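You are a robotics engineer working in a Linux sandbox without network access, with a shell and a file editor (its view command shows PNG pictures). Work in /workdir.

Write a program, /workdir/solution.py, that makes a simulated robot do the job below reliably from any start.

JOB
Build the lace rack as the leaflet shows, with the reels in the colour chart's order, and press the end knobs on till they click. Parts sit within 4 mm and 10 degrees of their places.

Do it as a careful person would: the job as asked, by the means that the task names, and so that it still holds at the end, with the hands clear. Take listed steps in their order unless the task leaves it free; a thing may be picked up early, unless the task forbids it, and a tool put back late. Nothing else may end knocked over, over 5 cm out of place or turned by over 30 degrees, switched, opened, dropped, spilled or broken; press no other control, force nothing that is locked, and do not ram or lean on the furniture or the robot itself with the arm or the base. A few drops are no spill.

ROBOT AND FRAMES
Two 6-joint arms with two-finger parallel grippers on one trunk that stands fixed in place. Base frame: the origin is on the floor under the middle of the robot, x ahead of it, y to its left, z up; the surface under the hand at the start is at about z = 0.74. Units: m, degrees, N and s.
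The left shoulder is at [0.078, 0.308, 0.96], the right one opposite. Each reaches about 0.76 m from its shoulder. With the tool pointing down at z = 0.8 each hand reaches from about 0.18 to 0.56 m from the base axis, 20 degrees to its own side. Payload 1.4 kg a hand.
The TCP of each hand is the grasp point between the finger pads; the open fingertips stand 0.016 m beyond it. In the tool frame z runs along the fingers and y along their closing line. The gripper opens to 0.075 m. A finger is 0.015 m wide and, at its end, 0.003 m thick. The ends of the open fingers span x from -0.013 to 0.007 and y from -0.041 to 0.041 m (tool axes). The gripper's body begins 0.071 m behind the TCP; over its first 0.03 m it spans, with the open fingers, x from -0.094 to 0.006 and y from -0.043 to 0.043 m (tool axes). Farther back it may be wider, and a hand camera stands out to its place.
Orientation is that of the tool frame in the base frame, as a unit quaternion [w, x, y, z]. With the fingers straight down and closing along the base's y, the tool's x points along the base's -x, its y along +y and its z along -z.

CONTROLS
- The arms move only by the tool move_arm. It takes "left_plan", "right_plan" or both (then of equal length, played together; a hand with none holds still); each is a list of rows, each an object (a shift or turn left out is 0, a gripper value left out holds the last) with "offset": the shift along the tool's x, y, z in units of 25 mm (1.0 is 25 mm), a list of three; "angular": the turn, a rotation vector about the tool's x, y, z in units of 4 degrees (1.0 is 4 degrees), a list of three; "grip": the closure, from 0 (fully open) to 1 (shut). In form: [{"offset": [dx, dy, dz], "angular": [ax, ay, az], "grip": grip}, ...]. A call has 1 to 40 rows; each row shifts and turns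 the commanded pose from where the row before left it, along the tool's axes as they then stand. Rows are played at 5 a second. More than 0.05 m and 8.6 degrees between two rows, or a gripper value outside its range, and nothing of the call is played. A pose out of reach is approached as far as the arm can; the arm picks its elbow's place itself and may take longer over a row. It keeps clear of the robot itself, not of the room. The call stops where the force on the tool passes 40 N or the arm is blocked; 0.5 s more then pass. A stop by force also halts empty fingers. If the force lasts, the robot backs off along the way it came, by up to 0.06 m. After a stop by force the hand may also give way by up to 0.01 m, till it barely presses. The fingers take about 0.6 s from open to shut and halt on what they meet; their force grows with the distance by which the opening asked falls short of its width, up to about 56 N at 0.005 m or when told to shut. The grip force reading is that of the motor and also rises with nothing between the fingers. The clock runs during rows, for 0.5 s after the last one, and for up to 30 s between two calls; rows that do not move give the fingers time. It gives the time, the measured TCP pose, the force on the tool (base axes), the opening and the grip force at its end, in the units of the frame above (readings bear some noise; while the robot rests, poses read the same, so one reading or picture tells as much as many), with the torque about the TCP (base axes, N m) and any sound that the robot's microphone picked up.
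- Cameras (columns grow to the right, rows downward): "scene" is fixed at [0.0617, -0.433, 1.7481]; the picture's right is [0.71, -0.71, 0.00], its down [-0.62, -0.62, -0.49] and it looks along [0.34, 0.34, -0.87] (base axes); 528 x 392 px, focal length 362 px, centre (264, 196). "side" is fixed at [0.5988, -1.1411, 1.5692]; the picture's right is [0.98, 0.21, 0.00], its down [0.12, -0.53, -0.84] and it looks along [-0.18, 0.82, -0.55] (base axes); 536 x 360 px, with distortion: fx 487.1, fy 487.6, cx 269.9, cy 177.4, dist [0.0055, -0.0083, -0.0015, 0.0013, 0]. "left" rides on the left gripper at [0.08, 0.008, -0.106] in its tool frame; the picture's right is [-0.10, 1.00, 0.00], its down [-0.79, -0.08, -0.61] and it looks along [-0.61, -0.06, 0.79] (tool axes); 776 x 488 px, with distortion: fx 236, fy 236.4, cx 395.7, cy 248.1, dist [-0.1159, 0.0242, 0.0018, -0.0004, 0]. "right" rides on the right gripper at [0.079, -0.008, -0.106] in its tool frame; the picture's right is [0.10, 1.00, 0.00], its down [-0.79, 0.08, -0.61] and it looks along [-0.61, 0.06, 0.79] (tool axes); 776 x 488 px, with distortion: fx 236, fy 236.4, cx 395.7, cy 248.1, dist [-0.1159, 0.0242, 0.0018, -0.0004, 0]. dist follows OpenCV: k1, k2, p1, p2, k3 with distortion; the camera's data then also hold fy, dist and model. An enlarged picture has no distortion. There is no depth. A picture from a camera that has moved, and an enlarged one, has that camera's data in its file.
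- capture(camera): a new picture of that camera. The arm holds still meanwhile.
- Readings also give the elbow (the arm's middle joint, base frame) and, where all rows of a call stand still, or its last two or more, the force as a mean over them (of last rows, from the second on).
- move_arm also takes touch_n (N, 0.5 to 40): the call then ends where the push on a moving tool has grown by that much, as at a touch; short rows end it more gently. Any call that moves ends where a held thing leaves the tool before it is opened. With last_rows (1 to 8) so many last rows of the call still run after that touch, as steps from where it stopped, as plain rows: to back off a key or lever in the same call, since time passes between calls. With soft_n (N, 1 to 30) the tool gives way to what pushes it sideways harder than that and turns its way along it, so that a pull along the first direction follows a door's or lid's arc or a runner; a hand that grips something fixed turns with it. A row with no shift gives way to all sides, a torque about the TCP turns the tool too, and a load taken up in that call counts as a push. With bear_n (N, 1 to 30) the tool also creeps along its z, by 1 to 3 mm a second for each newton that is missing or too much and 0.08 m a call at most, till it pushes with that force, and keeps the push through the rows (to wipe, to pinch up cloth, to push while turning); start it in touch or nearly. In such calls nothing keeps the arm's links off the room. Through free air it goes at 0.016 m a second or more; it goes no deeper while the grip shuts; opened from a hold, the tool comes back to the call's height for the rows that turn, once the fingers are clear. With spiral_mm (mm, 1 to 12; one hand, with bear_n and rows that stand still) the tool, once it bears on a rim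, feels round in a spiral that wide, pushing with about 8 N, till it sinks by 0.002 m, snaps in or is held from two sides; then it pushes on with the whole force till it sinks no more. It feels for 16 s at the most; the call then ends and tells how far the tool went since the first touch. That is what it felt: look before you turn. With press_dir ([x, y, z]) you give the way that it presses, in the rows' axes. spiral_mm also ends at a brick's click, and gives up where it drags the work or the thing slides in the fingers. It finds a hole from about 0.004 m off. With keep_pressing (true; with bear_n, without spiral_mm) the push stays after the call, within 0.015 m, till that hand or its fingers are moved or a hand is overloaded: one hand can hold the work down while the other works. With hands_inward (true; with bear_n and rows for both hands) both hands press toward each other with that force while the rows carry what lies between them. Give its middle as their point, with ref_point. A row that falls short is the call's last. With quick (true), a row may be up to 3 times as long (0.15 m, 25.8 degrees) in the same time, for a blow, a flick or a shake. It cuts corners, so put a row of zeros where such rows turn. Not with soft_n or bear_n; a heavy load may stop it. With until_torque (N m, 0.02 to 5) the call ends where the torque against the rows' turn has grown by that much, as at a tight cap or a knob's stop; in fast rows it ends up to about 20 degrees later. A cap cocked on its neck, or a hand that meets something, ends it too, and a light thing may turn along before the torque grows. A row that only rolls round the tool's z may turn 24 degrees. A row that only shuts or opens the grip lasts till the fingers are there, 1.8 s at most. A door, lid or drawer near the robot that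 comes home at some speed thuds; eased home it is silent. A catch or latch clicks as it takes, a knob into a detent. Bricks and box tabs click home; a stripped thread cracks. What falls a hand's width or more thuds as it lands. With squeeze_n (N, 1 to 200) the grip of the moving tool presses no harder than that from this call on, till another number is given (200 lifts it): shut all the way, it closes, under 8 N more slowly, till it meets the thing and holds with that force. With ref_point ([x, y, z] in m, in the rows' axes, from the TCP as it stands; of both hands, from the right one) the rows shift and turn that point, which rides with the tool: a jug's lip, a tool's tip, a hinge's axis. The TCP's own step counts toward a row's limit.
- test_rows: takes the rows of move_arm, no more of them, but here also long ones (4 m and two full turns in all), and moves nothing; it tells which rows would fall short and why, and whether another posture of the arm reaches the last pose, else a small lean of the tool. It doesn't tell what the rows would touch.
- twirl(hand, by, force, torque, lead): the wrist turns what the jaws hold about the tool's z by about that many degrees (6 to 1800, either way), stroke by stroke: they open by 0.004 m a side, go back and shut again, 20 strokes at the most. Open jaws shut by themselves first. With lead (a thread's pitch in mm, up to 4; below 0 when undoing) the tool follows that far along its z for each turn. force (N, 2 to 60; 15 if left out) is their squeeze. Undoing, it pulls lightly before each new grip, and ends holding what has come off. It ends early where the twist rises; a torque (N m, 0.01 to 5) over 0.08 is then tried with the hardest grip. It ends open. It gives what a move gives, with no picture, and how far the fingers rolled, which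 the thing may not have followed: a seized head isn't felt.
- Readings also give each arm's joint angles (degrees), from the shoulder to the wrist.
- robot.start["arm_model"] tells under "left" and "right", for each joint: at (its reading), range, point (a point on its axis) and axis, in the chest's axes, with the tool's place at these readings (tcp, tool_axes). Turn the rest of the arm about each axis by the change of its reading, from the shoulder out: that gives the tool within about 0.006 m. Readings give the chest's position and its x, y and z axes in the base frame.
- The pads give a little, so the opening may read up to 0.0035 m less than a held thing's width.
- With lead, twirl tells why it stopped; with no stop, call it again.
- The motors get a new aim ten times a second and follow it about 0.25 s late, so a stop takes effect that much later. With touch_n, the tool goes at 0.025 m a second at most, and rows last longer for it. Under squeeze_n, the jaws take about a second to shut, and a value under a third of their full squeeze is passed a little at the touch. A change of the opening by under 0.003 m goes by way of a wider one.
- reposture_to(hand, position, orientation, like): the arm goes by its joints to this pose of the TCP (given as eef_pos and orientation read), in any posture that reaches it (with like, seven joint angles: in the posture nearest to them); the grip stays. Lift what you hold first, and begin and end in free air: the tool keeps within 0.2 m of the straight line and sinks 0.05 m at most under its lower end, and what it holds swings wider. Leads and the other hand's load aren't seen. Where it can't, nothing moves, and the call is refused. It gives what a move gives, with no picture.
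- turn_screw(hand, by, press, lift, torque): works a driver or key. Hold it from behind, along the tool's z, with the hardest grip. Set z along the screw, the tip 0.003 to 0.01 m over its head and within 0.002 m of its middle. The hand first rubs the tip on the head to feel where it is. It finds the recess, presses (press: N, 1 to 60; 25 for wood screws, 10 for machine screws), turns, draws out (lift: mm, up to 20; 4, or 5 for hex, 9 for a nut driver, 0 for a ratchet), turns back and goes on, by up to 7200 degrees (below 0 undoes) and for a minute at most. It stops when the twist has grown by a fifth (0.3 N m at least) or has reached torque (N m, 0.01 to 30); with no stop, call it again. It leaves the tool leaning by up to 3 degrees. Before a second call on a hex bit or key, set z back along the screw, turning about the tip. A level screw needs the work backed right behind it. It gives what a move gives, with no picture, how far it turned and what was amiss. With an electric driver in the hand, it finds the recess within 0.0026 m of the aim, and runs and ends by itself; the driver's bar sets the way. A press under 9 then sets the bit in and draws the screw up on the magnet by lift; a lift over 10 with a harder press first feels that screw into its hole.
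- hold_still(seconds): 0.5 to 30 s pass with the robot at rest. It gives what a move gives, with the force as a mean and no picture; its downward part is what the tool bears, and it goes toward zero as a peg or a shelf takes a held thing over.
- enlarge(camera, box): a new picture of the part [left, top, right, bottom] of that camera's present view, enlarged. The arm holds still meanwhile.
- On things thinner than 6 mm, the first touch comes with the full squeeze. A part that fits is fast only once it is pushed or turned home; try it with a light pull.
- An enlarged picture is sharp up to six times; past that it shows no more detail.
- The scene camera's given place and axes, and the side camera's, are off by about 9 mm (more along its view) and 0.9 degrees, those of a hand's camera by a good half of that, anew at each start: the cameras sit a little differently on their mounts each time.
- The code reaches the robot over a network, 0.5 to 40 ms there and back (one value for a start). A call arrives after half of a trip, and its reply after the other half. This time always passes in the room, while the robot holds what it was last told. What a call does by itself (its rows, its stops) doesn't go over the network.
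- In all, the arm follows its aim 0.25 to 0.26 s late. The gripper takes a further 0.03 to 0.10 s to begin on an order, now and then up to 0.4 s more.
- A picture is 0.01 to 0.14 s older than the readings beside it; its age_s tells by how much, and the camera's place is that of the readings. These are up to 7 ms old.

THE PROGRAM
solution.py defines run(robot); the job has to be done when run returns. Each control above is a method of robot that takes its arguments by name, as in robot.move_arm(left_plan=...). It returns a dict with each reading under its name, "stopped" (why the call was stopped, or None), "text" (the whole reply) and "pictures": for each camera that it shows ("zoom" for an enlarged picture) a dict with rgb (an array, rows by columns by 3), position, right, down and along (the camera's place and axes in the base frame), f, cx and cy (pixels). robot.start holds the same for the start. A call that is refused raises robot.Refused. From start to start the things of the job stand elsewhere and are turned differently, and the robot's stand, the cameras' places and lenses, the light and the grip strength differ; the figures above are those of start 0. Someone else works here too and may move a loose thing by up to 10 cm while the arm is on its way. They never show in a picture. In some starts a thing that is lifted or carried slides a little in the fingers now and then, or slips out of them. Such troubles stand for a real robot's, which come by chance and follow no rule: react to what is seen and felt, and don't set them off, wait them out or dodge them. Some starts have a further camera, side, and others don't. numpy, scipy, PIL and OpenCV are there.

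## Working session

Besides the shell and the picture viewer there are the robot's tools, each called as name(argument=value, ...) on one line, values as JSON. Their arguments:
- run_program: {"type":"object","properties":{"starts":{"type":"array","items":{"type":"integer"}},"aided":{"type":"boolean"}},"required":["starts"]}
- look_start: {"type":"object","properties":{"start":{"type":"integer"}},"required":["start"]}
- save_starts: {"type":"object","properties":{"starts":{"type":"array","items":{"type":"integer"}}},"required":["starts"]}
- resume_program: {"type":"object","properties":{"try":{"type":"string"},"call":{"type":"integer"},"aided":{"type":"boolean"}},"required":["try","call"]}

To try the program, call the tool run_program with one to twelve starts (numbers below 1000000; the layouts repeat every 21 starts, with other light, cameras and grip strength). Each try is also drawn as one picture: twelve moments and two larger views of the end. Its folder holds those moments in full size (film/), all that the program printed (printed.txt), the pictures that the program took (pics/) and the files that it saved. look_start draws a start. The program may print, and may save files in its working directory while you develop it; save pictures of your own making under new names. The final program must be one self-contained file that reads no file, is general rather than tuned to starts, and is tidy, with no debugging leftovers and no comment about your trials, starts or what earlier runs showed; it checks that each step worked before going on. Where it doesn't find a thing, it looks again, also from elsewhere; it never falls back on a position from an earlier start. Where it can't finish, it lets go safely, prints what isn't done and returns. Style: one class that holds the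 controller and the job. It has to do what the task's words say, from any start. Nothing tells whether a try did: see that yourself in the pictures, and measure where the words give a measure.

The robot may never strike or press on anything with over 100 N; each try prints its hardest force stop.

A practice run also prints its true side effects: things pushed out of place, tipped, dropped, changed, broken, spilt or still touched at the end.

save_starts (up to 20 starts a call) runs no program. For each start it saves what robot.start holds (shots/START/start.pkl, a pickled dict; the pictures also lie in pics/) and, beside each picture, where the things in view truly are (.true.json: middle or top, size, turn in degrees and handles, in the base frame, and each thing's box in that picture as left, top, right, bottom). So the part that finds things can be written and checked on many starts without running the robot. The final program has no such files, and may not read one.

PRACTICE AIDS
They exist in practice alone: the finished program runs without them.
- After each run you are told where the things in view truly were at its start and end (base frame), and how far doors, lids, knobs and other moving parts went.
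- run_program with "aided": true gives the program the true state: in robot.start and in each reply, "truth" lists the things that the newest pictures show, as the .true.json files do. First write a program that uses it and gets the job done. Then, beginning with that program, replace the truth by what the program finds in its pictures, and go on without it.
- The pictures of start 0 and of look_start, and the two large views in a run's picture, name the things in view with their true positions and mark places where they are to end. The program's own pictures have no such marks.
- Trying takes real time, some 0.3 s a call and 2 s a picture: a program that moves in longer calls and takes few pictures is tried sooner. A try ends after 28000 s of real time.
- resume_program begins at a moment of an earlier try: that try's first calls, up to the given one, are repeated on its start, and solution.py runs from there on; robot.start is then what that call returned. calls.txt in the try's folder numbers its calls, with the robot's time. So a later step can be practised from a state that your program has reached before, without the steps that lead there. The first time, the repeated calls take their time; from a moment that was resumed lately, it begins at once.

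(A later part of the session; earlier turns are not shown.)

```bash
cd /workdir/dev; cat src/30_motion.py src/40_find.py
```

```text
    # ------------------------------------------------------------ moving

    def send(self, **plans):
        """Plays rows for one hand or both, and returns the reply."""
        count = max(len(rows) for rows in plans.values())
        for first in range(0, count, 40):
            reply = self.robot.move_arm(**{hand + '_plan': (rows + [{}] * count)[first:min(first + 40, count)]
                                           for hand, rows in plans.items()})
            self.heard += ' '.join(line for line in reply['text'].splitlines() if 'heard' in line)
            short = 'out of reach' in reply['text']
            for hand in SIDE if reply['stopped'] else plans:
                arm, tool = self.arms[hand], self.read_tool(reply, hand)
                self.take_joints(hand, inverse(hand, tool))
                arm.width = min(reply[hand + '_grip_width'], OPEN)
                if (reply['stopped'] or short) and hand in plans:
                    self.note('RESYNC', hand, arm.joints / DEG, (inverse(hand, arm.command) - arm.joints) / DEG)
                    off = np.abs(inverse(hand, arm.command) - arm.joints).max()
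                    arm.command, arm.sense, arm.push = tool, np.zeros(6), np.zeros(6)
                    if reply['stopped']:
                        self.avoid(hand)
                    else:
                        self.restart(hand, reply)
                        if off > 4 * DEG and count > 1:
                            raise Trouble('the %s hand falls short of its aim' % hand)
                if arm.held and arm.width < 2 * MM:
                    raise Trouble('the %s has slipped from the fingers' % arm.held)
            if reply['stopped']:
                raise Trouble('the arm stopped: %s' % reply['stopped'])
        return reply

    def avoid(self, hand):
        """Notes that a hand has run into something, so that it comes otherwise next time."""
        self.arms[hand].blocked.append(self.where(hand))
        self.arms[hand].lead = np.array([-LAG, LAG])

    def restart(self, hand, reply):
        """Makes the pose that was read the commanded one, after the robot has not followed its rows."""
        try:
            reply = self.robot.reposture_to(hand=hand, position=reply[hand + '_eef_pos'],
                                            orientation=reply[hand + '_orientation'], like=reply[hand + '_joint angles'])
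            self.note('  restarted', (inverse(hand, self.read_tool(reply, hand)) - self.arms[hand].joints) / DEG)
        except self.robot.Refused as refusal:
            print('the command of the %s hand is not set anew: %s' % (hand, refusal))

    def rows_along(self, hand, path, push):
        """The rows that lead the joints along a path, allowing for their friction and the load.

        The tool's push on what it touches changes evenly to the given force, which a torque may follow.
        """
        arm = self.arms[hand]
        anchor, rows, push = arm.joints, [], np.r_[push, np.zeros(6)][:6]
        weight = SHAPES[arm.held].weight if arm.held else 0
        middle = apply(self.where(arm.held, hand), SHAPES[arm.held].middle) if arm.held else np.zeros(3)
        for i, joints in enumerate(path):
            moving = np.abs(joints - anchor) > 0.08 * DEG
            arm.sense, anchor = np.where(moving, np.sign(joints - anchor), arm.sense), np.where(moving, joints, anchor)
            tool, motion = forward(hand, joints)
            force, torque = (arm.push + (push - arm.push) * (i + 1) / len(path)).reshape(2, 3) @ tool[:3, :3]
            load = weight * tool[2, :3]
            lead = arm.lead.mean(0) + arm.sense * (arm.lead[1] - arm.lead[0]) / 2
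            aim = joints + lead + motion.T @ np.r_[force + load, torque + np.cross(middle, load)] / STIFFNESS
            rows += self.rows_to(hand, forward(hand, np.clip(aim, LOWEST - 3 * DEG, HIGHEST + 3 * DEG))[0])
        arm.push = push
        return rows

    def play(self, hand, path, push=None):
        """Follows a path of the joints. With no push given it lies in free air, where the friction is learnt."""
        arm = self.arms[hand]
        stirred = np.abs(np.array(path) - arm.joints).max(0) > 0.08 * DEG
        reply = self.send(**{hand: self.rows_along(hand, path, 0 if push is None else push)})
        if push is None:
            miss = np.clip(path[-1] - arm.joints, -1.5 * DEG, 1.5 * DEG) * stirred
            arm.lead += miss * np.where(arm.sense == [[-1], [1]], 0.7, 0.35)
            half = np.clip((arm.lead[1] - arm.lead[0]) / 2, 0.5 * LAG, 1.4 * LAG)
            arm.lead = np.clip(arm.lead.mean(0), -3 * DEG, 3 * DEG) + np.array([-half, half])
        return reply

    def rows_to(self, hand, goal):
        arm = self.arms[hand]
        step = gap(arm.command, goal)
        count = int(max(norm(step[:3]) / 0.048, norm(step[3:]) / (8.3 * DEG))) + 1
        arm.command = goal
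        return [{'offset': [float(v) for v in step[:3] @ pose(turn=step[3:] * i / count)[:3, :3] / count / 0.025],
                 'angular': [float(v) for v in step[3:] / count / (4 * DEG)]} for i in range(count)]

    def line(self, hand, goal, pace=15 * MM, push=None):
        """Moves the tool straight to a pose, by about pace a row."""
        start = self.where(hand)
        step = gap(start, goal)
        count = int(max(norm(step[:3]), 0.2 * norm(step[3:])) / pace) + 2
        path = [self.joints_for(hand, start @ nudge(step * part)) for part in eased(count)]
        return self.play(hand, np.clip(path, LOWEST - 2 * DEG, HIGHEST + 2 * DEG), push)

    def settle(self, hand, goal, within=1.5 * MM):
        """Corrects until the tool is at its goal, but does not press on what holds it back."""
        miss = np.inf
        for _ in range(4):
            before, miss = miss, norm(gap(self.where(hand), goal)[:3])
            if miss < within:
                break
            if miss > max(0.8 * before, 6 * MM):
                self.avoid(hand)
                raise Trouble('something holds the %s hand back' % hand)
            self.play(hand, [self.joints_for(hand, goal)])

    def grip(self, hand, width):
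        """Opens the fingers to a width, or shuts them with 0, and returns the width that they have then."""
        self.arms[hand].shut = not width
        self.send(**{hand: [{'grip': float(1 - min(width / OPEN, 1))}]})
        return self.arms[hand].width

    def skin(self, hand, width=None):
        """Points on the hand and on what it holds, in the tool's axes."""
        arm = self.arms[hand]
        points = finger_shape(arm.width if width is None else width).skin
        return np.vstack([points, apply(self.where(arm.held, hand), SHAPES[arm.held].skin)]) if arm.held else points

    def travel(self, hand, goal, pace=28 * MM):
        """Goes by the joints to a pose or to joint angles, arching over whatever stands in the way."""
        arm = self.arms[hand]
        start, end = arm.joints, np.clip(goal if goal.ndim == 1 else self.joints_for(hand, goal), LOWEST, HIGHEST)
        points, solids = self.skin(hand), np.vstack([self.obstacles([arm.held]), self.hand_solids(OTHER[hand])])

        def free(joints):
            return room(hand, self.tool_at(hand, joints), points, solids)

        def way(parts, lift):
            rise = np.minimum(1, 5 * np.minimum(parts, 1 - parts))
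            across = np.clip((parts - 0.08) / 0.84, 0, 1) if lift else parts
            path = start + across[:, None] * (end - start)
            path[:, 1] -= lift * DEG * np.sin(rise * np.pi / 2)
            return path

        parts = np.linspace(0, 1, 21)
        wanted = np.minimum(25 * MM, np.minimum(free(start) + 0.1 * parts, free(end) + 0.1 * (1 - parts)) - 2 * MM)
        best = -np.inf, 0
        for lift in (0, 6, 12, 18, 25, 32):
            best = max(best, (min(free(joints) - need for joints, need in zip(way(parts, lift), wanted)), -lift))
            if best[0] >= 0:
                break
        tools = [forward(hand, joints)[0] for joints in way(parts, -best[1])]
        steps = np.array([gap(a, b) for a, b in zip(tools, tools[1:])])
        length = np.r_[0, np.cumsum(np.maximum(norm(steps[:, :3], axis=1), 0.28 * norm(steps[:, 3:], axis=1)) + 1e-6)]
        count = int(length[-1] / pace) + 3
        self.play(hand, way(np.interp(eased(count) * length[-1], length, parts), -best[1]))
        if np.abs(end - arm.joints).max() > 3 * DEG:
            self.note('ASTRAY', hand, (end - arm.joints) / DEG)
            arm.command, arm.lead = forward(hand, arm.joints)[0], np.array([-LAG, LAG])
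            self.play(hand, [end])

    def park(self, hand):
        rest = np.array([25 * SIDE[hand], -8, 100, 76, 0, 25 * SIDE[hand]]) * DEG
        if np.abs(self.arms[hand].joints - rest).max() > 5 * DEG:
            self.travel(hand, rest)


    # ------------------------------------------------------------ finding

    def sweep(self, hand, aside=0):
        """Pictures of the hand's side of the table. The first time, the fingers show how the camera sits."""
        arm, side, views, fingers = self.arms[hand], SIDE[hand], [], []
        self.grip(hand, OPEN)
        window = self.window(hand, apply(self.where(hand), finger_shape(OPEN).edges[:, :3]), 25)
        for x, y, yaw, tilt in ((0.29, 0.4, 5, 10), (0.43, 0.34, 65, 5), (0.3, 0.06, -10, 10), (0.41, 0.17, -65, 5)):
            self.travel(hand, downward((x, (y + 0.1 * aside) * side, 1.01), (yaw - 25 * aside) * side, tilt))
            views.append(self.picture(hand))
            if arm.table is None:
                fingers.append(self.picture(hand, window))
        if arm.table is None:
            fingers[-1].rgb = np.max([view.rgb for view in fingers], 0)
            self.measure(fingers[-1], hand)
            points = lattice(np.arange(250, 560, 10), np.arange(-500, 600, 10), [TABLE / MM])
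            seen = np.vstack([self.tints_at(view, points) for view in views])
            arm.table = np.median(seen[seen[:, 2] > np.percentile(seen[:, 2], 60)], 0)
        self.park(hand)
        return views

    def watch(self, hand, point, yaw, tilt, away):
        """Points a hand's camera at a point from this far away, leaning more if the arm is too short."""
        camera = self.arms[hand].mount[:3, 3] + away * spin(Y, -18)[:3, 2]
        tools = [downward(point, yaw, tilt + more) @ pose(-camera) for more in (0, 6, 12, 18)]
        points, solids = self.skin(hand), np.vstack([self.obstacles([self.arms[hand].held]), self.hand_solids(OTHER[hand])])
        self.travel(hand, max(tools, key=lambda tool: min(self.ease(hand, tool, points, solids - [0, 0, 0, 10 * MM]), 1)))

    def look_round(self, place):
        """Pictures of a place on the table from three sides."""
        hand, views = 'left' if place[1] > 0 else 'right', []
        self.grip(hand, OPEN)
        for turn in (-50, 0, 50):
            yaw = np.arctan2(place[1] - 0.3 * SIDE[hand], place[0] - 0.06) / DEG + turn
            self.watch(hand, (place[0], place[1], TABLE), yaw, np.interp(place[0], (0.2, 0.32), (-25, 5)), 0.36)
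            views.append(self.picture(hand))
        self.park(hand)
        return views

    def camera_of(self, view):
        return self.tool_at(view.hand, view.joints) @ self.where((view.hand, 'camera'), view.hand)

    def tints_at(self, view, points):
        pixels = np.rint(project(view, apply(inv(self.camera_of(view)), points))).astype(int)
        return tints(view.rgb[pixels[:, 1], pixels[:, 0]][pixels[:, 0] > 0])

    @contextmanager
    def back_at(self, view):
        """Takes the estimate of an arm back to the moment of a picture."""
        arm = self.arms[view.hand]
        joints, width, arm.width = arm.joints, arm.width, view.width
        self.take_joints(view.hand, view.joints)
        yield
        self.take_joints(view.hand, joints)
        arm.width = width

    def prepare(self, view, blanked):
        """Gives a picture its colours, and blanks the fingers and these parts."""
        view.camera, view.tints = self.camera_of(view), tints(view.rgb) - self.arms[view.hand].table
        fingers = finger_shape(view.width).skin
        fingers = fingers[fingers[:, 0] < 10 * MM]
        bodies = [apply(self.where(view.hand, (view.hand, 'camera')), half) for half in
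                  (fingers[fingers[:, 1] > 0], fingers[fingers[:, 1] < 0], fingers[fingers[:, 2] < -0.05])]
        bodies += [apply(inv(view.camera) @ self.where(name), SHAPES[name].edges[:, :3]) for name in blanked]
        free = np.ones(view.rgb.shape[:2], np.uint8)
        for body in bodies:
            pixels = project(view, body)
            if (pixels[:, 0] > 0).sum() > 2:
                cv2.fillConvexPoly(free, cv2.convexHull(pixels[pixels[:, 0] > 0].astype(np.int32)), 0)
        view.free = free > 0

    def try_spot(self, name, frame, first, views, keep=False):
        """How well a part's edges fit two pictures near this pose. Only with keep are the fits taken."""
        saved = self.state.copy(), self.cover.copy(), dict(self.parent), dict(self.local), set(self.known)
        level, supports = pose(frame[:3, 3]), []
        self.put(name, None, frame, spread((7, 7, 3 if name in REELS + RODS else 0.5), (0.2, 0.2, 5)), level)
        for view in sorted(views, key=lambda view: (view is not first, norm(view.camera[:3, 3] - frame[:3, 3]))):
            with self.back_at(view):
                fit = self.match(view, name)
                if view is first:
                    self.loosen(name, spread((40, 40, 0), (0, 0, 8)), level)
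                if fit and fit.count > len(SHAPES[name].edges) / 8:
                    supports.append(fit.support)
                    if fit.support > 0.45:
                        self.accept(fit)
            if len(supports) == 2:
                break
        fitted = self.where(name)
        if not keep:
            self.state, self.cover, self.parent, self.local, self.known = saved
        return np.mean((supports + [0.45, 0.45])[:2]), fitted

    def find(self, names, views, ways=1):
        """Searches pictures for parts of one kind, in so many ways of lying. Tells whether all were found.

        Places that look only a little like such a part are kept as hints.
        """
        name, missing, seen, ranked = names[0], list(names), [], []
        enough = 1.85 if name in KNOBS else 1.55
        self.known, self.hints = self.known - set(names), []
        beneath = {'deck', 'base', *CRADLES} if name in REELS + RODS else {'deck'}
        for view in views:
            self.prepare(view, self.known - beneath)
            for way, rest in enumerate(rests(name)[:ways]):
                seen += [(score - 0.2 * way * (name in KNOBS), on_table(spot) @ rest, view)
                         for score, spot in likely_spots(name, rest, view, 2 + 2 * len(names), self.rng) if score > 0.2]
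        for score, frame, view in sorted(seen, key=lambda each: -each[0])[:12 * len(names)]:
            support, fitted = self.try_spot(name, frame, view, views)
            ranked.append((score + 2 * support, fitted, frame, view))
        for merit, fitted, frame, view in sorted(ranked, key=lambda each: -each[0]):
            self.note('  candidate', name, merit, spot_of(fitted) * [1000, 1000, 1 / DEG])
            points = apply(fitted, SHAPES[name].skin) + 4 * MM * Z
            far = min(norm(fitted[:2, 3] - (0.06, 0.3 * side)) for side in (1, -1)) > 0.64
            if far or np.percentile(distance(points, self.solids(beneath)), 20) < 3 * MM:
                continue
            if missing and merit > enough:
                self.try_spot(missing.pop(0), frame, view, views, True)
            elif merit > enough - 0.4:
                self.hints.append(fitted[:3, 3])
        return not missing

    def colour_of(self, frame, views):
        """The colour of the lace on a reel at this pose, from the two nearest pictures that show it."""
        seen = []
        for view in sorted(views, key=lambda view: norm(self.camera_of(view)[:3, 3] - frame[:3, 3])):
            eye = apply(inv(frame), self.camera_of(view)[:3, 3])
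            lace = hoops((-2.5, 0, 2.5), 27.6, 36)
            points = apply(frame, lace[(unit(eye - lace) * lace * (Y + Z)).sum(1) > 0.4 * 27.6 * MM])
            points = points[points[:, 2] > frame[2, 3] + 10 * MM]
            fingers = moved(finger_shape(view.width).solids, self.tool_at(view.hand, view.joints)) - [0, 0, 0, 4 * MM]
            points = points[~hidden(points, self.camera_of(view)[:3, 3], fingers)]
            seen.append(self.tints_at(view, points) - self.arms[view.hand].table)
        seen = [some for some in seen if len(some) > 8][:2]
        return np.median(np.vstack(seen), 0) if seen else None

    def unlikeness(self, frame, views):
        """How unlike each of the chart's colours a reel at this pose is; all the same where it does not show."""
        colour = self.colour_of(frame, views)
        if colour is None:
            return np.zeros(len(REELS))
        return norm((colour - [TINTS[reel] for reel in REELS]) * [1, 1, 0.4], axis=1)

    def check_colour(self, view, reel):
        """Makes sure that the reel in a close picture has the colour that is wanted, and else notes which it is."""
        unlike = self.unlikeness(self.where(reel), [view])
        other = REELS[np.argmin(unlike)]
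        if unlike[REELS.index(reel)] > unlike.min() + 0.1:
            self.note('WRONG COLOUR', unlike * 100)
            if self.parent[other] in RODS:
                self.lose(reel)
            places = [(self.parent[each], self.where(each, self.parent[each])) for each in (other, reel)]
            for each, place in zip((reel, other), places):
                self.put(each, *place, spread((2, 1, 1), (0.1, 1, 2)))
            raise Trouble('the reel that seemed %s is %s' % (reel, other))

    def fill_trays(self, views):
        """Tells the reels in their tray apart, and notes the rods in theirs."""
        unlike = np.array([self.unlikeness(self.where('reel tray') @ pose(cradle), views) for cradle in CRADLES['reel tray']])
        for slot, reel in zip(*linear_sum_assignment(unlike)):
            self.put(REELS[reel], 'reel tray', pose(CRADLES['reel tray'][slot]), spread((2, 1, 1), (0.1, 1, 2)))
            self.note('  reel', REELS[reel], unlike[slot, reel], np.sort(unlike[slot])[:2] * 100)
        for rod, cradle in zip(RODS, CRADLES['rod tray']):
            self.put(rod, 'rod tray', pose(cradle), spread((2, 1.5, 1), (0.1, 0.5, 1.5)))

    def find_edge(self, views):
        """The x at which the table begins in front of the robot."""
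        xs, shares = np.arange(160, 340, 5), []
        for x in xs:
            line = lattice([x], np.arange(-300, 400, 10), [TABLE / MM])
            seen = np.vstack([self.tints_at(view, line) - self.arms[view.hand].table for view in views])
            shares.append(np.mean((norm(seen[:, :2], axis=1) < 0.05) & (np.abs(seen[:, 2]) < 0.35)))
        return xs[np.argmax(np.array(shares) >= 0.85 * max(shares))] * MM

    def survey(self):
        """Finds the large parts, the robot's own deck, the trays and those knobs that can be seen."""
        for hand in SIDE:
            self.park(hand)
        views = {hand: self.sweep(hand) for hand in SIDE}
        if not self.find(['base'], views['left'][2:]):
            self.search('base')
        for view in views['right'][::-1] + views['left'][:2]:
            with self.back_at(view):
                self.measure(view, 'base', 0.6)
        for view in views['left'][3], views['right'][3], views['left'][2], views['right'][2]:
            with self.back_at(view):
                fit = self.match(view, 'deck')
                if fit and fit.support > 0.5 and fit.surprise < 3:
                    self.accept(fit)
        self.note('deck', apply(self.where('deck'), np.array([0.161, 0, 0.858])) / MM)
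        self.edge = self.find_edge(views['left'] + views['right'])
        self.note('edge', self.edge)
        for name, hand in (('upright', 'left'), ('reel tray', 'right'), ('rod tray', 'left')):
            if not self.find([name], views[hand]):
                views[hand] = self.search(name)
        self.fill_trays(views['left'] + views['right'])
        self.find(KNOBS, views['left'] + views['right'][2:])
        for knob in KNOBS:
            with suppress(Trouble):
                if knob not in self.known:
                    self.search(knob)

    def search(self, name):
        """Seeks a part round its last place, then over the whole table. Returns the pictures that show it."""
        self.clear_hands()
        seen = []
        if name in self.parent:
            views = self.look_round(self.where(name)[:3, 3])
            tray = self.parent[name]
            if tray in CRADLES and self.follow_tray(tray, views):
                self.known.add(name)
                return views
            if self.find([name], views, 2):
                return views
        for aside in (0, 1):
            for hand in sorted(SIDE, reverse='reel' in name or name in REELS):
                views = self.sweep(hand, aside)
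                if self.find([name], views, 2):
                    return views
                for hint in self.hints[:6]:
                    if all(norm(hint - place) > 0.04 for place in seen):
                        seen.append(hint)
                        views = self.look_round(hint)
                        if self.find([name], views, 2):
                            return views
        raise Trouble('the %s is nowhere to be seen' % name)

    def follow_tray(self, tray, views):
        """Finds a tray again, and tells whether it has been moved with what lies in it."""
        before, known = self.where(tray), set(self.known)
        self.known -= {name for name in known if self.parent[name] == tray}
        found = self.find([tray], views)
        self.known = known
        if found and tray == 'reel tray' and self.where(tray)[:3, 0] @ before[:3, 0] < 0:
            self.put(tray, None, self.where(tray) @ spin(Z, 180), spread((4, 4, 0.5), (0.2, 0.2, 2)))
        return found and norm(gap(before, self.where(tray)) * [1, 1, 1, 0, 0, 0.1]) > 12 * MM

    def check_lie(self, view, name, others):
        """Makes sure, from a close picture, that a part does not lie in one of these other poses."""
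        view.camera = self.camera_of(view)
        tried = [self.try_spot(name, frame, view, [view]) for frame in [self.where(name), *others]]
        support, fitted = max(tried, key=lambda each: each[0])
        self.note('  lies', tried[0][0], support)
        if support > max(tried[0][0], 0.52):
            self.put(name, None, fitted, spread((3, 3, 1), (0.2, 0.2, 2)), pose(fitted[:3, 3]))
            raise Trouble('the %s lies otherwise than it seemed' % name)
```

```bash
cd /workdir/dev; sed -n 1,330p src/50_job.py
```

```text
    # ------------------------------------------------------------ taking and letting go

    def note(self, *words):
        pass

    def ease(self, hand, tool, points, solids):
        """How comfortable a tool pose is: below 0 it is out of reach or hits something."""
        reach = leeway(self.joints_for(hand, tool)) / 15
        free = room(hand, tool, points, solids) / (8 * MM) if reach > -0.6 else reach
        tried = sum(norm(gap(tool, stop) * [1, 1, 1, 0.3, 0.3, 0.3]) < 0.09 for stop in self.arms[hand].blocked)
        return min(reach, free, 1) * (1.2 + 0.15 * min(abs(reach), 2) - 0.4 * tool[2, 2]) - 0.4 * tried

    def best_turn(self, hand, name, frames, hold, width, touching=()):
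        """The turn of a part in itself with which a hold is easiest at all these poses, and its ease."""
        points, solids = finger_shape(width).skin, self.obstacles([name, *touching])
        eases = [min(self.ease(hand, frame @ turn @ hold, points, solids) for frame in frames) for turn in turns(name)]
        return turns(name)[int(np.argmax(eases))], max(eases)

    def best_hold(self, hand, name, options, frame=None):
        """The ease, tool pose and width of the first hold that is easy on a part, or else of the easiest."""
        frame, found = self.where(name) if frame is None else frame, []
        for hold, width in options:
            turn, ease = self.best_turn(hand, name, [frame, above(frame, 65 * MM)], hold, min(width + 20, 75) * MM)
            found.append((ease, turn @ hold, width * MM))
            if ease > 0.9:
                break
        return max(found, key=lambda each: each[0])

    def look_wider(self, hand, name):
        """Looks once more for a part that has not shown at its place, and else counts it as lost."""
        self.note('  LOOK WIDER', name)
        self.allow_shift(name)
        view = self.close_up(hand, [name], 30)
        if not self.measure(view, name, 0.5):
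            self.lose(name)
        if name in REELS:
            self.check_colour(view, name)

    def take(self, hand, name, grasp, width):
        """Comes down on a part, looking twice, and shuts the fingers on it."""
        self.grip(hand, width + 20 * MM)
        self.travel(hand, above(self.where(name), 65 * MM) @ grasp)
        view = self.close_up(hand, [name])
        if name in RODS:
            self.check_lie(view, name, [self.where(name) @ spin(Z, 180)])
        if not self.measure(view, name):
            if name in KNOBS + REELS:
                self.check_lie(view, name, [on_table((*self.where(name)[:2, 3], yaw * DEG)) @ rest
                                            for rest in rests(name) for yaw in range(0, 360, 20)])
            self.look_wider(hand, name)
        elif name in REELS:
            self.check_colour(view, name)
        self.line(hand, above(self.where(name), 25 * MM) @ grasp)
        if not self.look(hand, [name]):
            self.look_wider(hand, name)
        self.line(hand, self.where(name) @ grasp, 8 * MM)
        self.settle(hand, self.where(name) @ grasp, within=2 * MM)
        self.note('at grasp', name, gap(self.where(name) @ grasp, self.where(hand)))
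        if abs(self.grip(hand, 0) - width + MM) > 4.5 * MM:
            self.note('BAD WIDTH', self.arms[hand].width)
            self.lose(name)

    def pick(self, hand, name, options=None):
        """Takes a part and lifts it."""
        arm = self.arms[hand]
        if name not in self.known:
            self.search(name)
        ease, grasp, width = self.best_hold(hand, name, options or holds(name))
        self.note('PICK', name, hand, ease)
        if ease < -0.5:
            self.known.discard(name)
            raise Trouble('the %s hand cannot get at the %s' % (hand, name))
        self.take(hand, name, grasp, width)
        arm.held, arm.origin = name, self.where(name)
        self.attach(name, hand, inv(grasp), np.array([1, 0, 1, 0, 1, 0]))
        self.loosen(name, spread((1, 0.5, 1), (1.5, 2.5, 1.5)), self.where(hand))
        self.line(hand, above(self.where(name), 45 * MM) @ self.where(hand, name), 10 * MM)
        self.check_hold(hand)

    def tool_for(self, hand, parent, local):
        """The tool pose that puts the held part at a pose in a parent's axes."""
        return self.where(parent) @ local @ self.where(hand, self.arms[hand].held)

    def turn_for(self, hand, parent, places, touching=()):
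        """The turn of the held part in itself that is easiest for the arm at these places, and its ease."""
        arm = self.arms[hand]
        frames = [self.where(parent) @ place for place in places]
        return self.best_turn(hand, arm.held, frames, self.where(hand, arm.held), arm.width, touching)

    def let_go(self, hand, parent, doubt, more=20 * MM):
        """Opens the fingers by so much, and leaves the held part to a parent."""
        arm = self.arms[hand]
        name, arm.held, arm.way_out = arm.held, None, None
        self.attach(name, parent)
        self.loosen(name, doubt)
        self.grip(hand, arm.width + more)

    def withdraw(self, hand, far=45 * MM):
        """Draws an empty hand back along its fingers."""
        if hand == 'left':
            self.steadied = None
        if self.arms[hand].shut:
            self.grip(hand, self.arms[hand].width + 20 * MM)
        self.line(hand, self.where(hand) @ pose(-far * Z))

    def set_down(self, hand, frame):
        """Puts what a hand holds down at this pose."""
        name = self.arms[hand].held
        turn = self.turn_for(hand, None, [frame, above(frame, 45 * MM)])[0]
        self.travel(hand, self.tool_for(hand, None, above(frame, 45 * MM) @ turn))
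        self.look(hand, ['base', name])
        self.lead_to(hand, None, pose(-2 * MM * Z) @ frame @ turn, push=0)
        self.let_go(hand, None, spread(1, 1))
        self.put(name, None, frame, spread((3, 3, 0.5), (0.2, 0.2, 2)), pose(frame[:3, 3]))
        self.line(hand, above(frame, 50 * MM) @ self.where(hand, name))
        if not self.look(hand, [name]):
            self.lose(name)

    def clear_hands(self):
        """Takes both hands out of the work, puts back what they hold, and parks them."""
        for hand in ('right', 'left'):
            arm = self.arms[hand]
            try:
                if arm.held and arm.width < 2 * MM:
                    self.known.discard(arm.held)
                    self.let_go(hand, None, spread(0, 0))
                if arm.held:
                    if arm.way_out is not None:
                        self.line(hand, arm.way_out, 8 * MM, 0)
                    self.set_down(hand, arm.origin)
                elif self.where(hand)[2, 3] < TABLE + 0.19:
                    self.withdraw(hand)
            except Trouble as trouble:
                print('while clearing the %s hand: %s' % (hand, trouble))
            if not arm.held:
                self.park(hand)

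    def confirm(self, name, names):
        """Looks at a part on the rack, from other sides if need be. Where it does not show, it counts as lost."""
        for side in (None, (30, 15), (70, 25), (-5, 25)):
            if side:
                self.note('  UNSEEN', name)
                self.watch('right', self.where(name)[:3, 3], *side, 0.26)
            if name in self.look('right', names):
                return
        self.lose(name)

    def miss(self, name, parent, local, point=(0, 0, 0)):
        """How far a point of a part is from where the pose local would put it, in the parent's axes."""
        return apply(self.where(name, parent), np.array(point)) - apply(local, np.array(point))

    def lead_to(self, hand, parent, local, pace=8 * MM, push=None):
        """Moves the held part straight to a pose in a parent's axes."""
        tool = self.tool_for(hand, parent, local)
        if leeway(self.joints_for(hand, tool)) < -4:
            raise Trouble('the %s hand cannot bring the %s to its place' % (hand, self.arms[hand].held))
        self.line(hand, tool, pace, push)

    def bring(self, hand, parent, local):
        """Carries the held part to a pose before its place, which is also its way out of there."""
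        self.travel(hand, self.tool_for(hand, parent, local))
        self.arms[hand].way_out = self.where(hand)

    def line_up(self, hand, parent, local, point, across, within):
        """Corrects until the held part's leading point is in line."""
        for _ in range(4):
            self.lead_to(hand, parent, local)
            miss = self.miss(self.arms[hand].held, parent, local, point)
            self.note('  line up', miss / MM)
            if norm(miss * across) < within:
                break

    def circle(self, hand, parent, local, radii):
        """Leads the held part once round a pose for each radius in mm, across the parent's x axis."""
        tools = [self.tool_for(hand, parent, pose(radius * MM * np.array([0, np.cos(angle), np.sin(angle)])) @ local)
                 for radius in radii for angle in np.arange(10) * np.pi / 5]
        self.play(hand, [self.joints_for(hand, tool) for tool in tools], 0)

    def feel_in(self, hand, parent, at, depth, point=(0, 0, 0)):
        """Pushes the held part lightly to a depth in mm, and tells whether it gets there.

        Where it meets a rim instead, it feels round on that in ever wider circles.
        """
        name, found, short = self.arms[hand].held, np.zeros(3), 0
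        for radius in (0, 3, 4.5, 6, 7.5, 9):
            if radius:
                self.circle(hand, parent, at(depth - short + 6), [radius])
                found = self.miss(name, parent, at(0), point) * (Y + Z)
            self.lead_to(hand, parent, pose(found) @ at(depth), 4 * MM, 0)
            short = abs(self.miss(name, parent, at(depth), point)[0]) / MM
            self.note('by joints', depth, radius, found / MM, self.miss(name, parent, at(0), point) / MM)
            if short < 5:
                self.local[name] = self.local[name] @ pose(-found @ at(0)[:3, :3])
                return True
        return False

    # ------------------------------------------------------------ making room

    def move_knob(self, name, wish, way=None):
        """Stands a knob near a wished place: clear of the base's way, or else where it can be taken for pressing."""
        hand = max(SIDE, key=lambda hand: self.best_hold(hand, name, holds(name))[0])
        self.park(OTHER[hand])
        self.pick(hand, name)
        places = lattice(np.arange(max(self.edge / MM + 25, 260), 540, 15), np.arange(-300, 560, 15), [TABLE / MM])
        best = 0, None
        if way is not None:
            places = places[[room_round_base(way, place[None]).min() > 40 * MM for place in places]]
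        with self.foreseeing(way):
            places = places[distance(places + 3 * MM * Z, self.solids([name])) > 30 * MM]
            for place in places[np.argsort(norm(places[:, :2] - wish, axis=1))[:60]]:
                frame = pose(place) @ rests(name)[0]
                ease = self.turn_for(hand, None, [frame, pose(45 * MM * Z) @ frame])[1]
                if way is None and ease > best[0]:
                    ease = min(ease, self.best_hold('right', name, PRESSING_HOLDS, frame)[0])
                best = max(best, (ease, frame), key=lambda each: each[0])
                if ease > 0.9:
                    break
        if best[1] is None:
            raise Trouble('there is no room for the %s' % name)
        self.note('knob to', best[1][:2, 3] / MM, best[0])
        self.set_down(hand, best[1])
        self.park(hand)

    def is_in_the_way(self, knob, way):
        """Whether the base would hit a knob, or else the finished rack would keep the hands from it."""
        def ease():
            return max(self.best_hold(hand, knob, holds(knob))[0] for hand in SIDE)

        if knob not in self.known or len(way) > 1:
            return room_round_base(way, self.outline([knob])).min() < 12 * MM
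        with self.foreseeing(way):
            later = ease()
        self.note('later', knob, later)
        return later < 0.5 and ease() > later + 0.2

    def drag_base(self, way):
        """Slides the base along a way as far as one grip on its wall allows, bearing a part of its weight."""
        def span(option):
            free = np.array([leeway(self.joints_for(option[0], on_table(spot) @ option[1])) for spot in way] + [0])
            count = int(np.argmax(free < 8))
            return count + free[:count].min(initial=20) / 21

        def left_to(spot):
            move = spot - spot_of(self.where('base'))
            return np.r_[move[:2], ((move[2] + np.pi) % (2 * np.pi) - np.pi) * radius]

        hand, hold, width = max(((hand, *hold) for hold in holds('base') for hand in SIDE), key=span)
        count, radius, drag = int(span((hand, hold))), 0.11, 6
        if count < 2:
            raise Trouble('the base is out of reach')
        self.note('DRAG', hand, count, len(way))
        self.park(OTHER[hand])
        self.take(hand, 'base', hold, width * MM)
        self.attach('base', hand, inv(hold), np.array([1, 0, 1, 0, 1, 0]))
        try:
            for spot in [*way[2:count - 1:2], way[count - 1], way[count - 1]]:
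                move = left_to(spot)
                if norm(move) < 6 * MM:
                    continue
                force = drag * unit(move) * [1, 1, 0] + 13 * Z
                lever = apply(self.where('base'), -10 * MM * X) - self.where(hand)[:3, 3]
                push = np.r_[force, np.cross(lever, force) + drag * unit(move)[2] * radius * Z]
                self.line(hand, on_table(spot) @ self.where(hand, 'base'), 6 * MM, push)
                drag = np.clip(drag + 120 * left_to(spot) @ unit(move), 1, 15)
                self.note('  dragged', move / MM, left_to(spot) / MM, float(drag), gap(on_table(spot_of(self.where('base'))), self.where('base')), self.robot.last.get(hand + '_force'), self.arms[hand].width, self.arms[hand].joints / DEG)
                if self.arms[hand].width > (width + 4) * MM or self.where('base')[2, 3] > TABLE + 11 * MM:
                    break
            self.line(hand, on_table(spot_of(self.where('base'))) @ self.where(hand, 'base'), 3 * MM, 0)
            self.note('  eased', self.arms[hand].joints / DEG, (inverse(hand, self.arms[hand].command) - self.arms[hand].joints) / DEG)
        finally:
            self.put('base', None, on_table(spot_of(self.where('base'))), spread((8, 8, 0.5), (0.2, 0.2, 4)))
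        self.withdraw(hand, 90 * MM)
        self.check_base(hand)

    def check_base(self, hand):
        self.watch(hand, self.where('base')[:3, 3], -30 * SIDE[hand], 15, 0.36)
        if not self.look(hand, ['base']):
            self.lose('base')
        self.true('base')

    # ------------------------------------------------------------ the steps

    def place_base(self):
        """Brings the base to where both hands can work on it."""
        for _ in range(15):
            if 'base' not in self.known:
                self.search('base')
            way = plan_slide(spot_of(self.where('base')), self.outline(['upright', *CRADLES, *RODS, *REELS]),
                             self.outline(KNOBS), self.edge)
            self.note('WAY', len(way), way[0] * [1000, 1000, 1 / DEG], way[-1] * [1000, 1000, 1 / DEG])
            blocking = next((knob for knob in KNOBS if self.is_in_the_way(knob, way)), None)
            if blocking:
                self.move_knob(blocking, self.where(blocking)[:2, 3], way)
            elif len(way) > 1:
                self.drag_base(way)
            else:
                return
        raise Trouble('the base does not get to its place')

    def seat_upright(self):
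        """Sets the low end's corner into the slot, draws it against the slot's end and lowers the rest."""
        def at(along, height, lean):
            return pose((SLOT, along * MM, WALL + height * MM)) @ spin(X, lean)

        home, both = pose((SLOT, 0, PLATE)), ['base', 'upright']
        self.place_base()
        self.park('right')
        self.pick('left', 'upright')
        self.watch('right', apply(self.where('base'), home[:3, 3] + 20 * MM * Z), 70, 45, 0.36)
        if not self.look('right', ['base']):
            self.lose('base')
        self.bring('left', 'base', at(5, 30, 3))
        for _ in range(4):
            self.check_hold('left')
            for height in (16, 9.5):
                for hand in ('right', 'left'):
                    self.look(hand, both)
                self.line_up('left', 'base', at(5, height, 3), -0.1125 * Y, X, 0.8 * MM if height < 10 else 4 * MM)
            for step in (at(5, -2, 3), at(-6, -2, 3), at(-6, -9, -0.5), at(-2, -24, 0)):
                self.lead_to('left', 'base', step, 5 * MM, 0)
            self.loosen('upright', spread(2, 3), self.where('left'))
            if self.look('right', both) == both and self.miss('upright', 'base', home)[2] < 5 * MM:
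                break
            self.note('MISSED SLOT', gap(home, self.where('upright', 'base')))
            self.lead_to('left', 'base', at(5, 22, 3))
        else:
            raise Trouble('the upright does not go into the slot')
        self.lead_to('left', 'base', home, push=-15 * Z)
        self.line('left', self.where('left'), push=0)
```

```bash
cd /workdir/dev; sed -n 331,612p src/50_job.py; cat mock.py
```

```text
        self.let_go('left', 'base', spread(1, 1))
        self.put('upright', 'base', home, spread(0.4, 0.3))
        self.line('left', pose(80 * MM * Z) @ self.where('left'))
        self.confirm('upright', both)
        self.true('upright')

    def rock_upright(self):
        """Notes that the upright may lean otherwise in its slot than before."""
        self.loosen('upright', spread((0.3, 0.2, 0.1), (0.1, 1, 0.1)))

    def hang_rod(self, level, depth, sag=0):
        """Notes that a rod lies this deep in its hole, where it has some play."""
        hole = pose(HOLES[level])
        self.put(RODS[level], 'upright', hole @ spin(Y, sag) @ pose((depth - BOARD_HALF - ROD_HALF) * X),
                 spread((2.5, 0.3, 0.4), (0.1, 1.5, 1.5)), self.where('upright') @ hole)

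    def hang_reels(self, level, count, short):
        """Notes that so many reels hang on a rod, the last one so many mm short of its place."""
        for i, reel in enumerate(CHART[level][:count]):
            depth = 85 - 18 * i - short * (i == count - 1)
            self.put(reel, RODS[level], pose((ROD_HALF + REEL_HALF - depth * MM, 0, -1.2 * MM)), spread((3, 0.7, 0.7), 3))

    def take_head(self, rod, tilt):
        """Grips the head of a rod in the upright from behind, with the fingers clear of the board."""
        corner = 6 * np.cos(tilt * DEG) + 16 * np.sin(tilt * DEG)
        hold = downward(np.array([-51.5 - corner, 0, 4]) * MM, 180, -tilt)
        self.grip('left', 40 * MM)
        grasp = self.best_turn('left', rod, [self.where(rod)], hold, 40 * MM, ['upright'])[0] @ hold
        near = self.where(rod) @ pose((-12 * MM, 0, 12 * MM)) @ grasp
        if norm(gap(self.where('left'), near)[:3]) > 0.1 or abs(self.where('left', rod)[1, 3]) > 20 * MM:
            self.travel('left', self.where(rod) @ pose((-35 * MM, 0, 35 * MM)) @ grasp)
        self.line('left', near)
        self.rock_upright()
        seen = rod in self.look('left', ['upright', rod])
        if not seen:
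            self.note('UNSEEN HEAD', rod)
            cover = self.cover.copy()
            self.loosen(rod, 15 * MM * np.eye(6)[0])
            seen = self.measure(self.close_up('left', [rod], 30), rod, 0.55)
            if not seen:
                self.cover = cover
        self.line('left', self.where(rod) @ grasp, 8 * MM)
        self.settle('left', self.where(rod) @ grasp)
        self.note('head', gap(self.where(rod) @ grasp, self.where('left')))
        if abs(self.grip('left', 0) - 19 * MM) > 4 * MM:
            self.note('BAD WIDTH', self.arms['left'].width)
            if not seen and self.where(rod, 'upright')[0, 3] < 0:
                self.lose(rod)
            raise Trouble('the fingers missed the head of the %s' % rod)

    def steady(self, rod):
        """Has the left hand hold a rod by its head, so that it is not pushed out."""
        if self.steadied != rod:
            if self.steadied:
                self.withdraw('left')
            self.take_head(rod, 55)
            self.steadied = rod

    def start_rod(self, level):
        """Takes a rod by its shaft and starts it in its hole."""
        def at(depth):
            return pose(HOLES[level] + (depth * MM - BOARD_HALF - ROD_HALF) * X) @ turn

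        rod, tip, turn = RODS[level], ROD_HALF * X, np.eye(4)
        self.pick('left', rod)
        turn = self.turn_for('left', 'upright', [at(-40), at(38)])[0]
        self.watch('right', apply(self.where('upright'), HOLES[level] - 0.04 * X), 50, 30, 0.36)
        self.bring('left', 'upright', at(-60))
        for _ in range(4):
            self.check_hold('left')
            self.look('left', ['upright', 'base'])
            self.note('tip', self.miss(rod, 'upright', at(0), tip) / MM)
            self.look('right', ['upright', 'base'])
            self.look('right', [rod])
            self.note('tip', self.miss(rod, 'upright', at(0), tip) / MM)
            self.lead_to('left', 'upright', at(-12))
            self.look('left', ['upright', 'base'])
            self.note('tip', self.miss(rod, 'upright', at(0), tip) / MM)
            self.line_up('left', 'upright', at(-4), tip, Y + Z, 1.2 * MM)
            if all(self.feel_in('left', 'upright', at, depth, tip) for depth in (20, 38)):
                break
            self.note('MISSED HOLE')
            self.lead_to('left', 'upright', at(-12), push=0)
            self.lead_to('left', 'upright', at(-60))
            self.loosen(rod, spread((1.5, 0.5, 2), (0, 2, 0.5)), self.where('left'))
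            self.rock_upright()
        else:
            raise Trouble('the %s does not go into its hole' % rod)
        depth = self.miss(rod, 'upright', at(0))[0]
        self.let_go('left', 'upright', spread(1, 1), 34 * MM)
        self.hang_rod(level, depth, -3)

    def push_home(self, level, ways):
        """Pushes a rod, held by its head, through these depths in mm and home, lets go and looks."""
        def at(depth):
            return pose(HOLES[level] + (depth * MM - BOARD_HALF - ROD_HALF) * X)

        rod = RODS[level]
        hold = self.where('left', rod)
        try:
            for depth, push in [(depth, 0) for depth in ways] + [(115, 1), (114, 2.5), (114, 0)]:
                self.line('left', self.where('upright') @ at(depth) @ hold, 8 * MM, push * self.where('upright')[:3, 0])
                self.note('pushed', depth, gap(at(depth) @ hold, self.where('left', 'upright')), self.robot.last.get('left_force'))
        finally:
            self.hang_rod(level, min((self.where('left', 'upright') @ inv(hold))[0, 3] - at(0)[0, 3], 114 * MM))
        self.withdraw('left')
        self.rock_upright()
        self.look('left', ['upright', rod])
        if self.miss(rod, 'upright', at(114))[0] < -3.2 * MM:
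            raise Trouble('the %s is not home' % rod)
        self.note('home', gap(at(114), self.where(rod, 'upright')))
        self.true(rod)

    def fit_rod(self, level):
        """Starts a rod in its hole, takes it again by its head and pushes it home."""
        rod = RODS[level]
        if self.parent[rod] != 'upright' or rod not in self.known:
            self.start_rod(level)
        self.take_head(rod, 35)
        self.push_home(level, [(self.where(rod, 'upright')[0, 3] + BOARD_HALF + ROD_HALF) / MM + 2, 110])

    def thread_reel(self, level, count):
        """Threads a reel on a rod, as far as the fingers allow; they push the reel before it home."""
        def at(depth):
            return pose((ROD_HALF + REEL_HALF - depth * MM) * X) @ turn

        rod, name, turn, depth = RODS[level], CHART[level][count], np.eye(4), 85 - 18 * count - 8
        self.pick('right', name)
        turn = self.turn_for('right', rod, [at(-25), at(depth)], ['upright', rod, *CHART[level]])[0]
        self.bring('right', rod, at(-25))
        self.steady(rod)
        for _ in range(3):
            self.check_hold('right')
            self.rock_upright()
            self.loosen(rod, spread((1, 0, 0), (0, 1, 0.7)), self.where('upright') @ pose(HOLES[level]))
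            self.look('right', ['upright', rod])
            self.note('bore', self.miss(name, rod, at(0)) / MM)
            self.lead_to('right', rod, at(-12))
            for hand in SIDE:
                self.look(hand, [rod, name])
                self.note('bore', hand, self.miss(name, rod, at(0)) / MM)
            self.line_up('right', rod, at(-4), (0, 0, 0), Y + Z, 1.2 * MM)
            if self.feel_in('right', rod, at, 22):
                break
            self.note('MISSED ROD')
            self.lead_to('right', rod, at(-25), push=0)
        else:
            raise Trouble('the %s reel does not go on its rod' % name)
        self.lead_to('right', rod, at(depth), 8 * MM, 0)
        self.note('by joints', self.miss(name, rod, at(depth)) / MM)
        self.let_go('right', rod, spread(2, 3), 7.5 * MM)
        self.withdraw('right', 35 * MM)
        self.hang_reels(level, count + 1, 8)
        self.rock_upright()
        self.confirm(name, ['upright', *CHART[level][count::-1], rod])
        self.note('  on rod', np.array([self.where(reel, 'upright')[0, 3] for reel in CHART[level][:count + 1]]) / MM, self.where(rod, 'upright')[0, 3] / MM)

    def press_knob(self, level):
        """Starts a knob on a rod and presses it on till it snaps, against the other hand on the rod's head."""
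        def at(depth, up=0):
            return pose((ROD_HALF + KNOB_HALF - depth * MM, 0, up * MM)) @ spin(Z, 180) @ turn

        def squeeze(force, rows):
            self.send(**{hand: self.rows_along(hand, [joints[hand]] * rows, force * SIDE[hand] * along) for hand in SIDE})

        rod, name, last, turn = RODS[level], KNOBS[level], CHART[level][-1], np.eye(4)
        if self.steadied:
            self.withdraw('left')
        self.park('left')
        if name not in self.known:
            self.search(name)
        if self.best_hold('right', name, PRESSING_HOLDS)[0] < 0.6:
            self.move_knob(name, apply(self.where('base'), np.array([0.135, -0.08, 0]))[:2])
        self.pick('right', name, PRESSING_HOLDS)
        turn = self.turn_for('right', rod, [at(-45, 26), at(-30), at(13)], [rod, last])[0]
        self.bring('right', rod, at(-45, 26))
        self.steady(rod)
        self.arms['right'].way_out = self.tool_for('right', rod, at(-35))
        for attempt in range(4):
            self.lead_to('right', rod, at(-20, 26))
            self.check_hold('right')
            self.rock_upright()
            self.loosen(rod, spread((1, 0, 0), (0, 1, 0.7)), self.where('upright') @ pose(HOLES[level]))
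            self.look('left', ['upright', rod, name, last])
            self.look('right', ['upright', 'base', last, rod])
            self.look('right', [last, rod, name], apply(self.where(rod), hoops([65], 38)))
            self.note('knob', self.miss(name, rod, at(0)) / MM, gap(at(-20, 26), self.where(name, rod)))
            self.lead_to('right', rod, at(-10))
            self.look('right', ['upright', name, last])
            self.note('knob', self.miss(name, rod, at(0)) / MM)
            self.line_up('right', rod, at(-4), KNOB_HALF * X, Y + Z, 1 * MM)
            self.heard = ''
            if attempt:
                self.lead_to('right', rod, at(9), 4 * MM, 0)
                self.circle('right', rod, at(9), (2, 3.5, 5, 6.5))
            self.lead_to('right', rod, at(13), 4 * MM, 0)
            self.note('by joints', self.miss(name, rod, at(0)) / MM)
            joints = {'left': self.arms['left'].joints, 'right': self.joints_for('right', self.tool_for('right', rod, at(13)))}
            along = self.where(rod)[:3, 0]
            for force in (3, 6, 9, 13)[:attempt + 3]:
                if 'snap' not in self.heard and 'click' not in self.heard:
                    squeeze(force, 4)
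                    self.note('press', force, self.miss(name, rod, at(0)) / MM, self.where('left', rod)[:3, 3] / MM)
            squeeze(0, 8)
            if 'snap' in self.heard or 'click' in self.heard:
                break
            self.note('NO SNAP')
            self.lead_to('right', rod, at(-20), 5 * MM, 0)
        else:
            raise Trouble('the %s does not snap on' % name)
        self.let_go('right', rod, spread(2, 2))
        self.put(name, rod, at(10), spread((2, 0.5, 0.5), 1))
        self.hang_reels(level, 4, 0)
        self.withdraw('right', 40 * MM)

    def finish_rod(self, level):
        """Pushes a rod home again, since its knob has pressed it back, and looks at the knob."""
        self.steady(RODS[level])
        self.push_home(level, [])
        self.watch('right', apply(self.where(RODS[level]), ROD_HALF * X), 30, 15, 0.2)
        self.confirm(KNOBS[level], ['upright', KNOBS[level], CHART[level][-1]])
        self.note('knob at', self.where(KNOBS[level], 'upright')[:3, 3] / MM, self.where(KNOBS[level], RODS[level])[:3, 3] / MM)

    def straighten(self):
        """Rocks the upright back with a fingertip on its top, so that its foot slides to the slot's front wall.

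        With its foot there it stands straight under the weight of the reels.
        """
        def on_top(lean):
            return self.where('base') @ pose((SLOT, 0, PLATE + 10 * MM)) @ spin(Y, lean) @ pose(-10 * MM * Z) @ touch

        self.park('right')
        self.grip('left', 0)
        touches = [downward((4 * MM, 75 * MM, 168 * MM), yaw, tilt) @ pose((-3 * MM, 0, -16 * MM))
                   for yaw in (0, 30, 60, 90) for tilt in (10, 25, 40)]
        touch = max(touches, key=lambda each: self.ease('left', self.where('upright') @ each, self.skin('left'),
                                                        self.obstacles(['upright', *CHART[2]])))
        for attempt in range(4):
            self.watch('left', apply(self.where('upright'), 60 * MM * Z), -30, 20, 0.36)
            self.rock_upright()
            if len(self.look('left', ['base', 'upright'])) < 2:
                raise Trouble('the rack does not show')
            lean = gap(pose((SLOT, 0, PLATE)), self.where('upright', 'base'))[4] / DEG
            self.note('lean', lean)
            self.true('upright')
            if lean < 1.2 or attempt == 3:
                return
            self.travel('left', pose(30 * MM * Z) @ on_top(lean))
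            self.look('left', ['upright'])
            back = -self.where('base')[:3, 0]
            for to, push in ((lean, 0 * Z), (lean, -7 * Z), (-3, (4.5 + attempt) * back - 7 * Z), (-0.8, -7 * Z), (-0.8, 0 * Z)):
                self.line('left', on_top(to), 3 * MM, push)
                self.note('  rocked', to, (self.where('left', 'base') - inv(self.where('base')) @ on_top(to))[:3, 3] / MM, self.robot.last.get('left_force'))
            self.line('left', pose(40 * MM * Z) @ self.where('left'))
            self.put('upright', 'base', pose((SLOT, 0, PLATE)), spread(0.5, (0.2, 1, 0.3)))

    def build(self):
        """Does the leaflet's steps in their order, and tries each again where it fails."""
        steps = [('finding the parts', self.survey), ('the upright', self.seat_upright)]
        steps += [('the ' + rod, self.fit_rod, level) for level, rod in enumerate(RODS)]
        steps += [('the %s reel' % reel, self.thread_reel, *divmod(i, 4)) for i, reel in enumerate(REELS)]
        for level, knob in enumerate(KNOBS):
            steps += [('the ' + knob, self.press_knob, level), ('checking the ' + knob, self.finish_rod, level)]
        steps += [('setting the upright straight', self.straighten)]
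        failures = 0
        while steps and failures < 8:
            title, step, *arguments = steps[0]
            self.note('STEP', title)
            try:
                step(*arguments)
                steps, failures = steps[1:], 0
            except Trouble as trouble:
                print('%s: %s' % (title, trouble))
                self.note('TROUBLE', trouble)
                failures += 1
                self.clear_hands()
        self.clear_hands()
        print('Not done: ' + ', '.join(step[0] for step in steps) if steps else 'The lace rack is built.')


def run(robot):
    LaceRack(robot).build()
from dbg import *
import sys
from scipy.spatial.transform import Rotation as Ro
class M(LaceRack):
    def send(s,**plans):
        for h,rows in plans.items():
            a=s.arms[h]; s.t+=0.2*len(rows)+0.5
            if 'grip' in rows[0]: a.width=OPEN*(1-rows[0]['grip']) or s.expect
        s.heard+='snap'; return {'left_force':0,'right_force':0}
    def play(s,h,path,push=None):
        a=s.arms[h]; s.send(**{h:s.rows_along(h,path,0 if push is None else push)}); pts=s.skin(h); fn=[f.name for f in traceback.extract_stack()[-4:-1]]
        if 'travel' in fn:
            S=np.vstack([s.obstacles([a.held]),s.hand_solids(OTHER[h])]); r=[room(h,s.tool_at(h,j),pts,S)/MM for j in path]
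            if min(r)<min(r[0],r[-1],12)-3 or min(r)<2: s.out.append('%s:%s room %.0f %s at %d/%d'%(s.step,fn[-2],min(r),s.hit(h,path[int(np.argmin(r))]),np.argmin(r),len(r)))
        r=min(distance(limbs(h,s.tool_at(h,j)),s.obstacles([a.held])).min()-BALL for j in path[::2])/MM
        if r<8: s.out.append('%s:%s limb %.0f'%(s.step,fn[-2],r))
        L=min(leeway(j) for j in path)
        if L<1: s.out.append('%s:%s lee %.0f'%(s.step,fn[-2],L))
        a.joints=path[-1]; return {'left_force':0,'right_force':0}
    def hit(s,h,j):
        P=apply(s.tool_at(h,j),s.skin(h)); d={n:distance(P,moved(SHAPES[n].solids,s.where(n))).min() for n in s.known if n!=s.arms[h].held}; d['hand']=distance(P,s.hand_solids(OTHER[h])).min(); d['table']=P[:,2].min()-TABLE; return min(d,key=d.get)
    def best_hold(s,h,n,o,frame=None):
        r=super().best_hold(h,n,o,frame)
        if r[0]<0.6 and n not in KNOBS:
            T=s.where(n)@r[1]; j=s.joints_for(h,T); s.out.append('%s %s %s room %.0f %s'%(n,(j/DEG).round(),(s.joints_for(h,pose(.05*Z)@T)/DEG).round(),room(h,T,finger_shape(r[2]+.02).skin,s.obstacles([n]))/MM,T[:3,2]*10))
        return r
    def take(s,h,n,g,w): s.expect=w; super().take(h,n,g,w)
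    def take_head(s,*a): s.expect=.019; super().take_head(*a)
    def picture(s,*a): return None
    def measure(s,*a): return True
    def check_lie(s,*a): pass
    def true(s,n): pass
    def check_colour(s,*a): pass
    def straighten(s): s.put('upright','base',pose((SLOT,0,PLATE))@spin(Y,2.9),spread(1,1)); s.expect=0; super().straighten()
    def note(s,*w):
        if w[0]=='STEP': s.step=w[1][4:]
        if w[0] in('PICK','ease','knob to','later') and w[-1]<0.7: s.out.append('%s:%s %.2f'%(s.step,w[0],w[-1]))
        if w[0]=='TROUBLE': s.out.append('TROUBLE %s %s'%(w[1],[f.name for f in traceback.extract_tb(w[1].__traceback__)]))
        if w[0]=='knob to': s.out.append('k%d,%d'%tuple(w[1]))
    def survey(s):
        for h in SIDE: s.park(h)
        s.edge={0:.23,5:.25,12:.285,4:.235,6:.235,15:.235}.get(s.st,.2); T=truth_of(s.st); c=np.mean([T[k][:3,3] for k in REELS],0); T['reel tray']=pose((*c[:2],TABLE))@spin(Z,heading(T['red'])); T['rod tray']=T[RODS[1]]@pose((-.004,0,-.024))
        for n in T: s.put(n,None,T[n],spread(1,1))
        for k,p in zip(KNOBS,KN.get(s.st,[None]*3)):
            while p is None or (s.st not in KN and distance(np.array([[p[0]*MM,p[1]*MM,.743]]),s.solids())[0]<.04): p=s.rng.uniform((230,-150),(640,580))
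            s.put(k,None,pose((p[0]*MM,p[1]*MM,TABLE))@rests(k)[0],spread(1,1))
KN={0:[[318,279],[622,377],[200,-60]],1:[[254,490],[498,320],[566,351]],2:[[265,151],[263,99],[265,427]],4:[[525,272],[361,479],[302,399]],5:[[410,274],[422,401],[328,336]],6:[[334,335],[401,420],[446,321]],7:[[385,302],[349,476],[556,81]],8:[[304,64],[279,409],[310,478]],9:[[467,238],[358,103],[432,461]],10:[[355,160],[285,143],[320,-152]],11:[[253,333],[191,52],[181,353]],12:[[352,131],[482,302],[410,378]],13:[[260,545],[188,306],[200,129]],14:[[273,611],[292,377],[303,441]],15:[[313,273],[331,337],[353,49]],16:[[367,348],[371,451],[419,386]],17:[[304,203],[320,288],[193,288]],18:[[390,107],[447,144],[318,419]],19:[[371,150],[612,61],[584,383]]}
for st in eval(sys.argv[1]):
    s=M(SimpleNamespace(last={},start=pickle.load(open('/workdir/shots/%d/start.pkl'%st,'rb')))); s.st=st; s.t=0; s.out=[]; s.rng=np.random.default_rng(st); t0=time.time(); s.build()
    print(st,'t %.0f cpu %.0f'%(s.t,time.time()-t0),'; '.join(dict.fromkeys(s.out)),flush=True)
```

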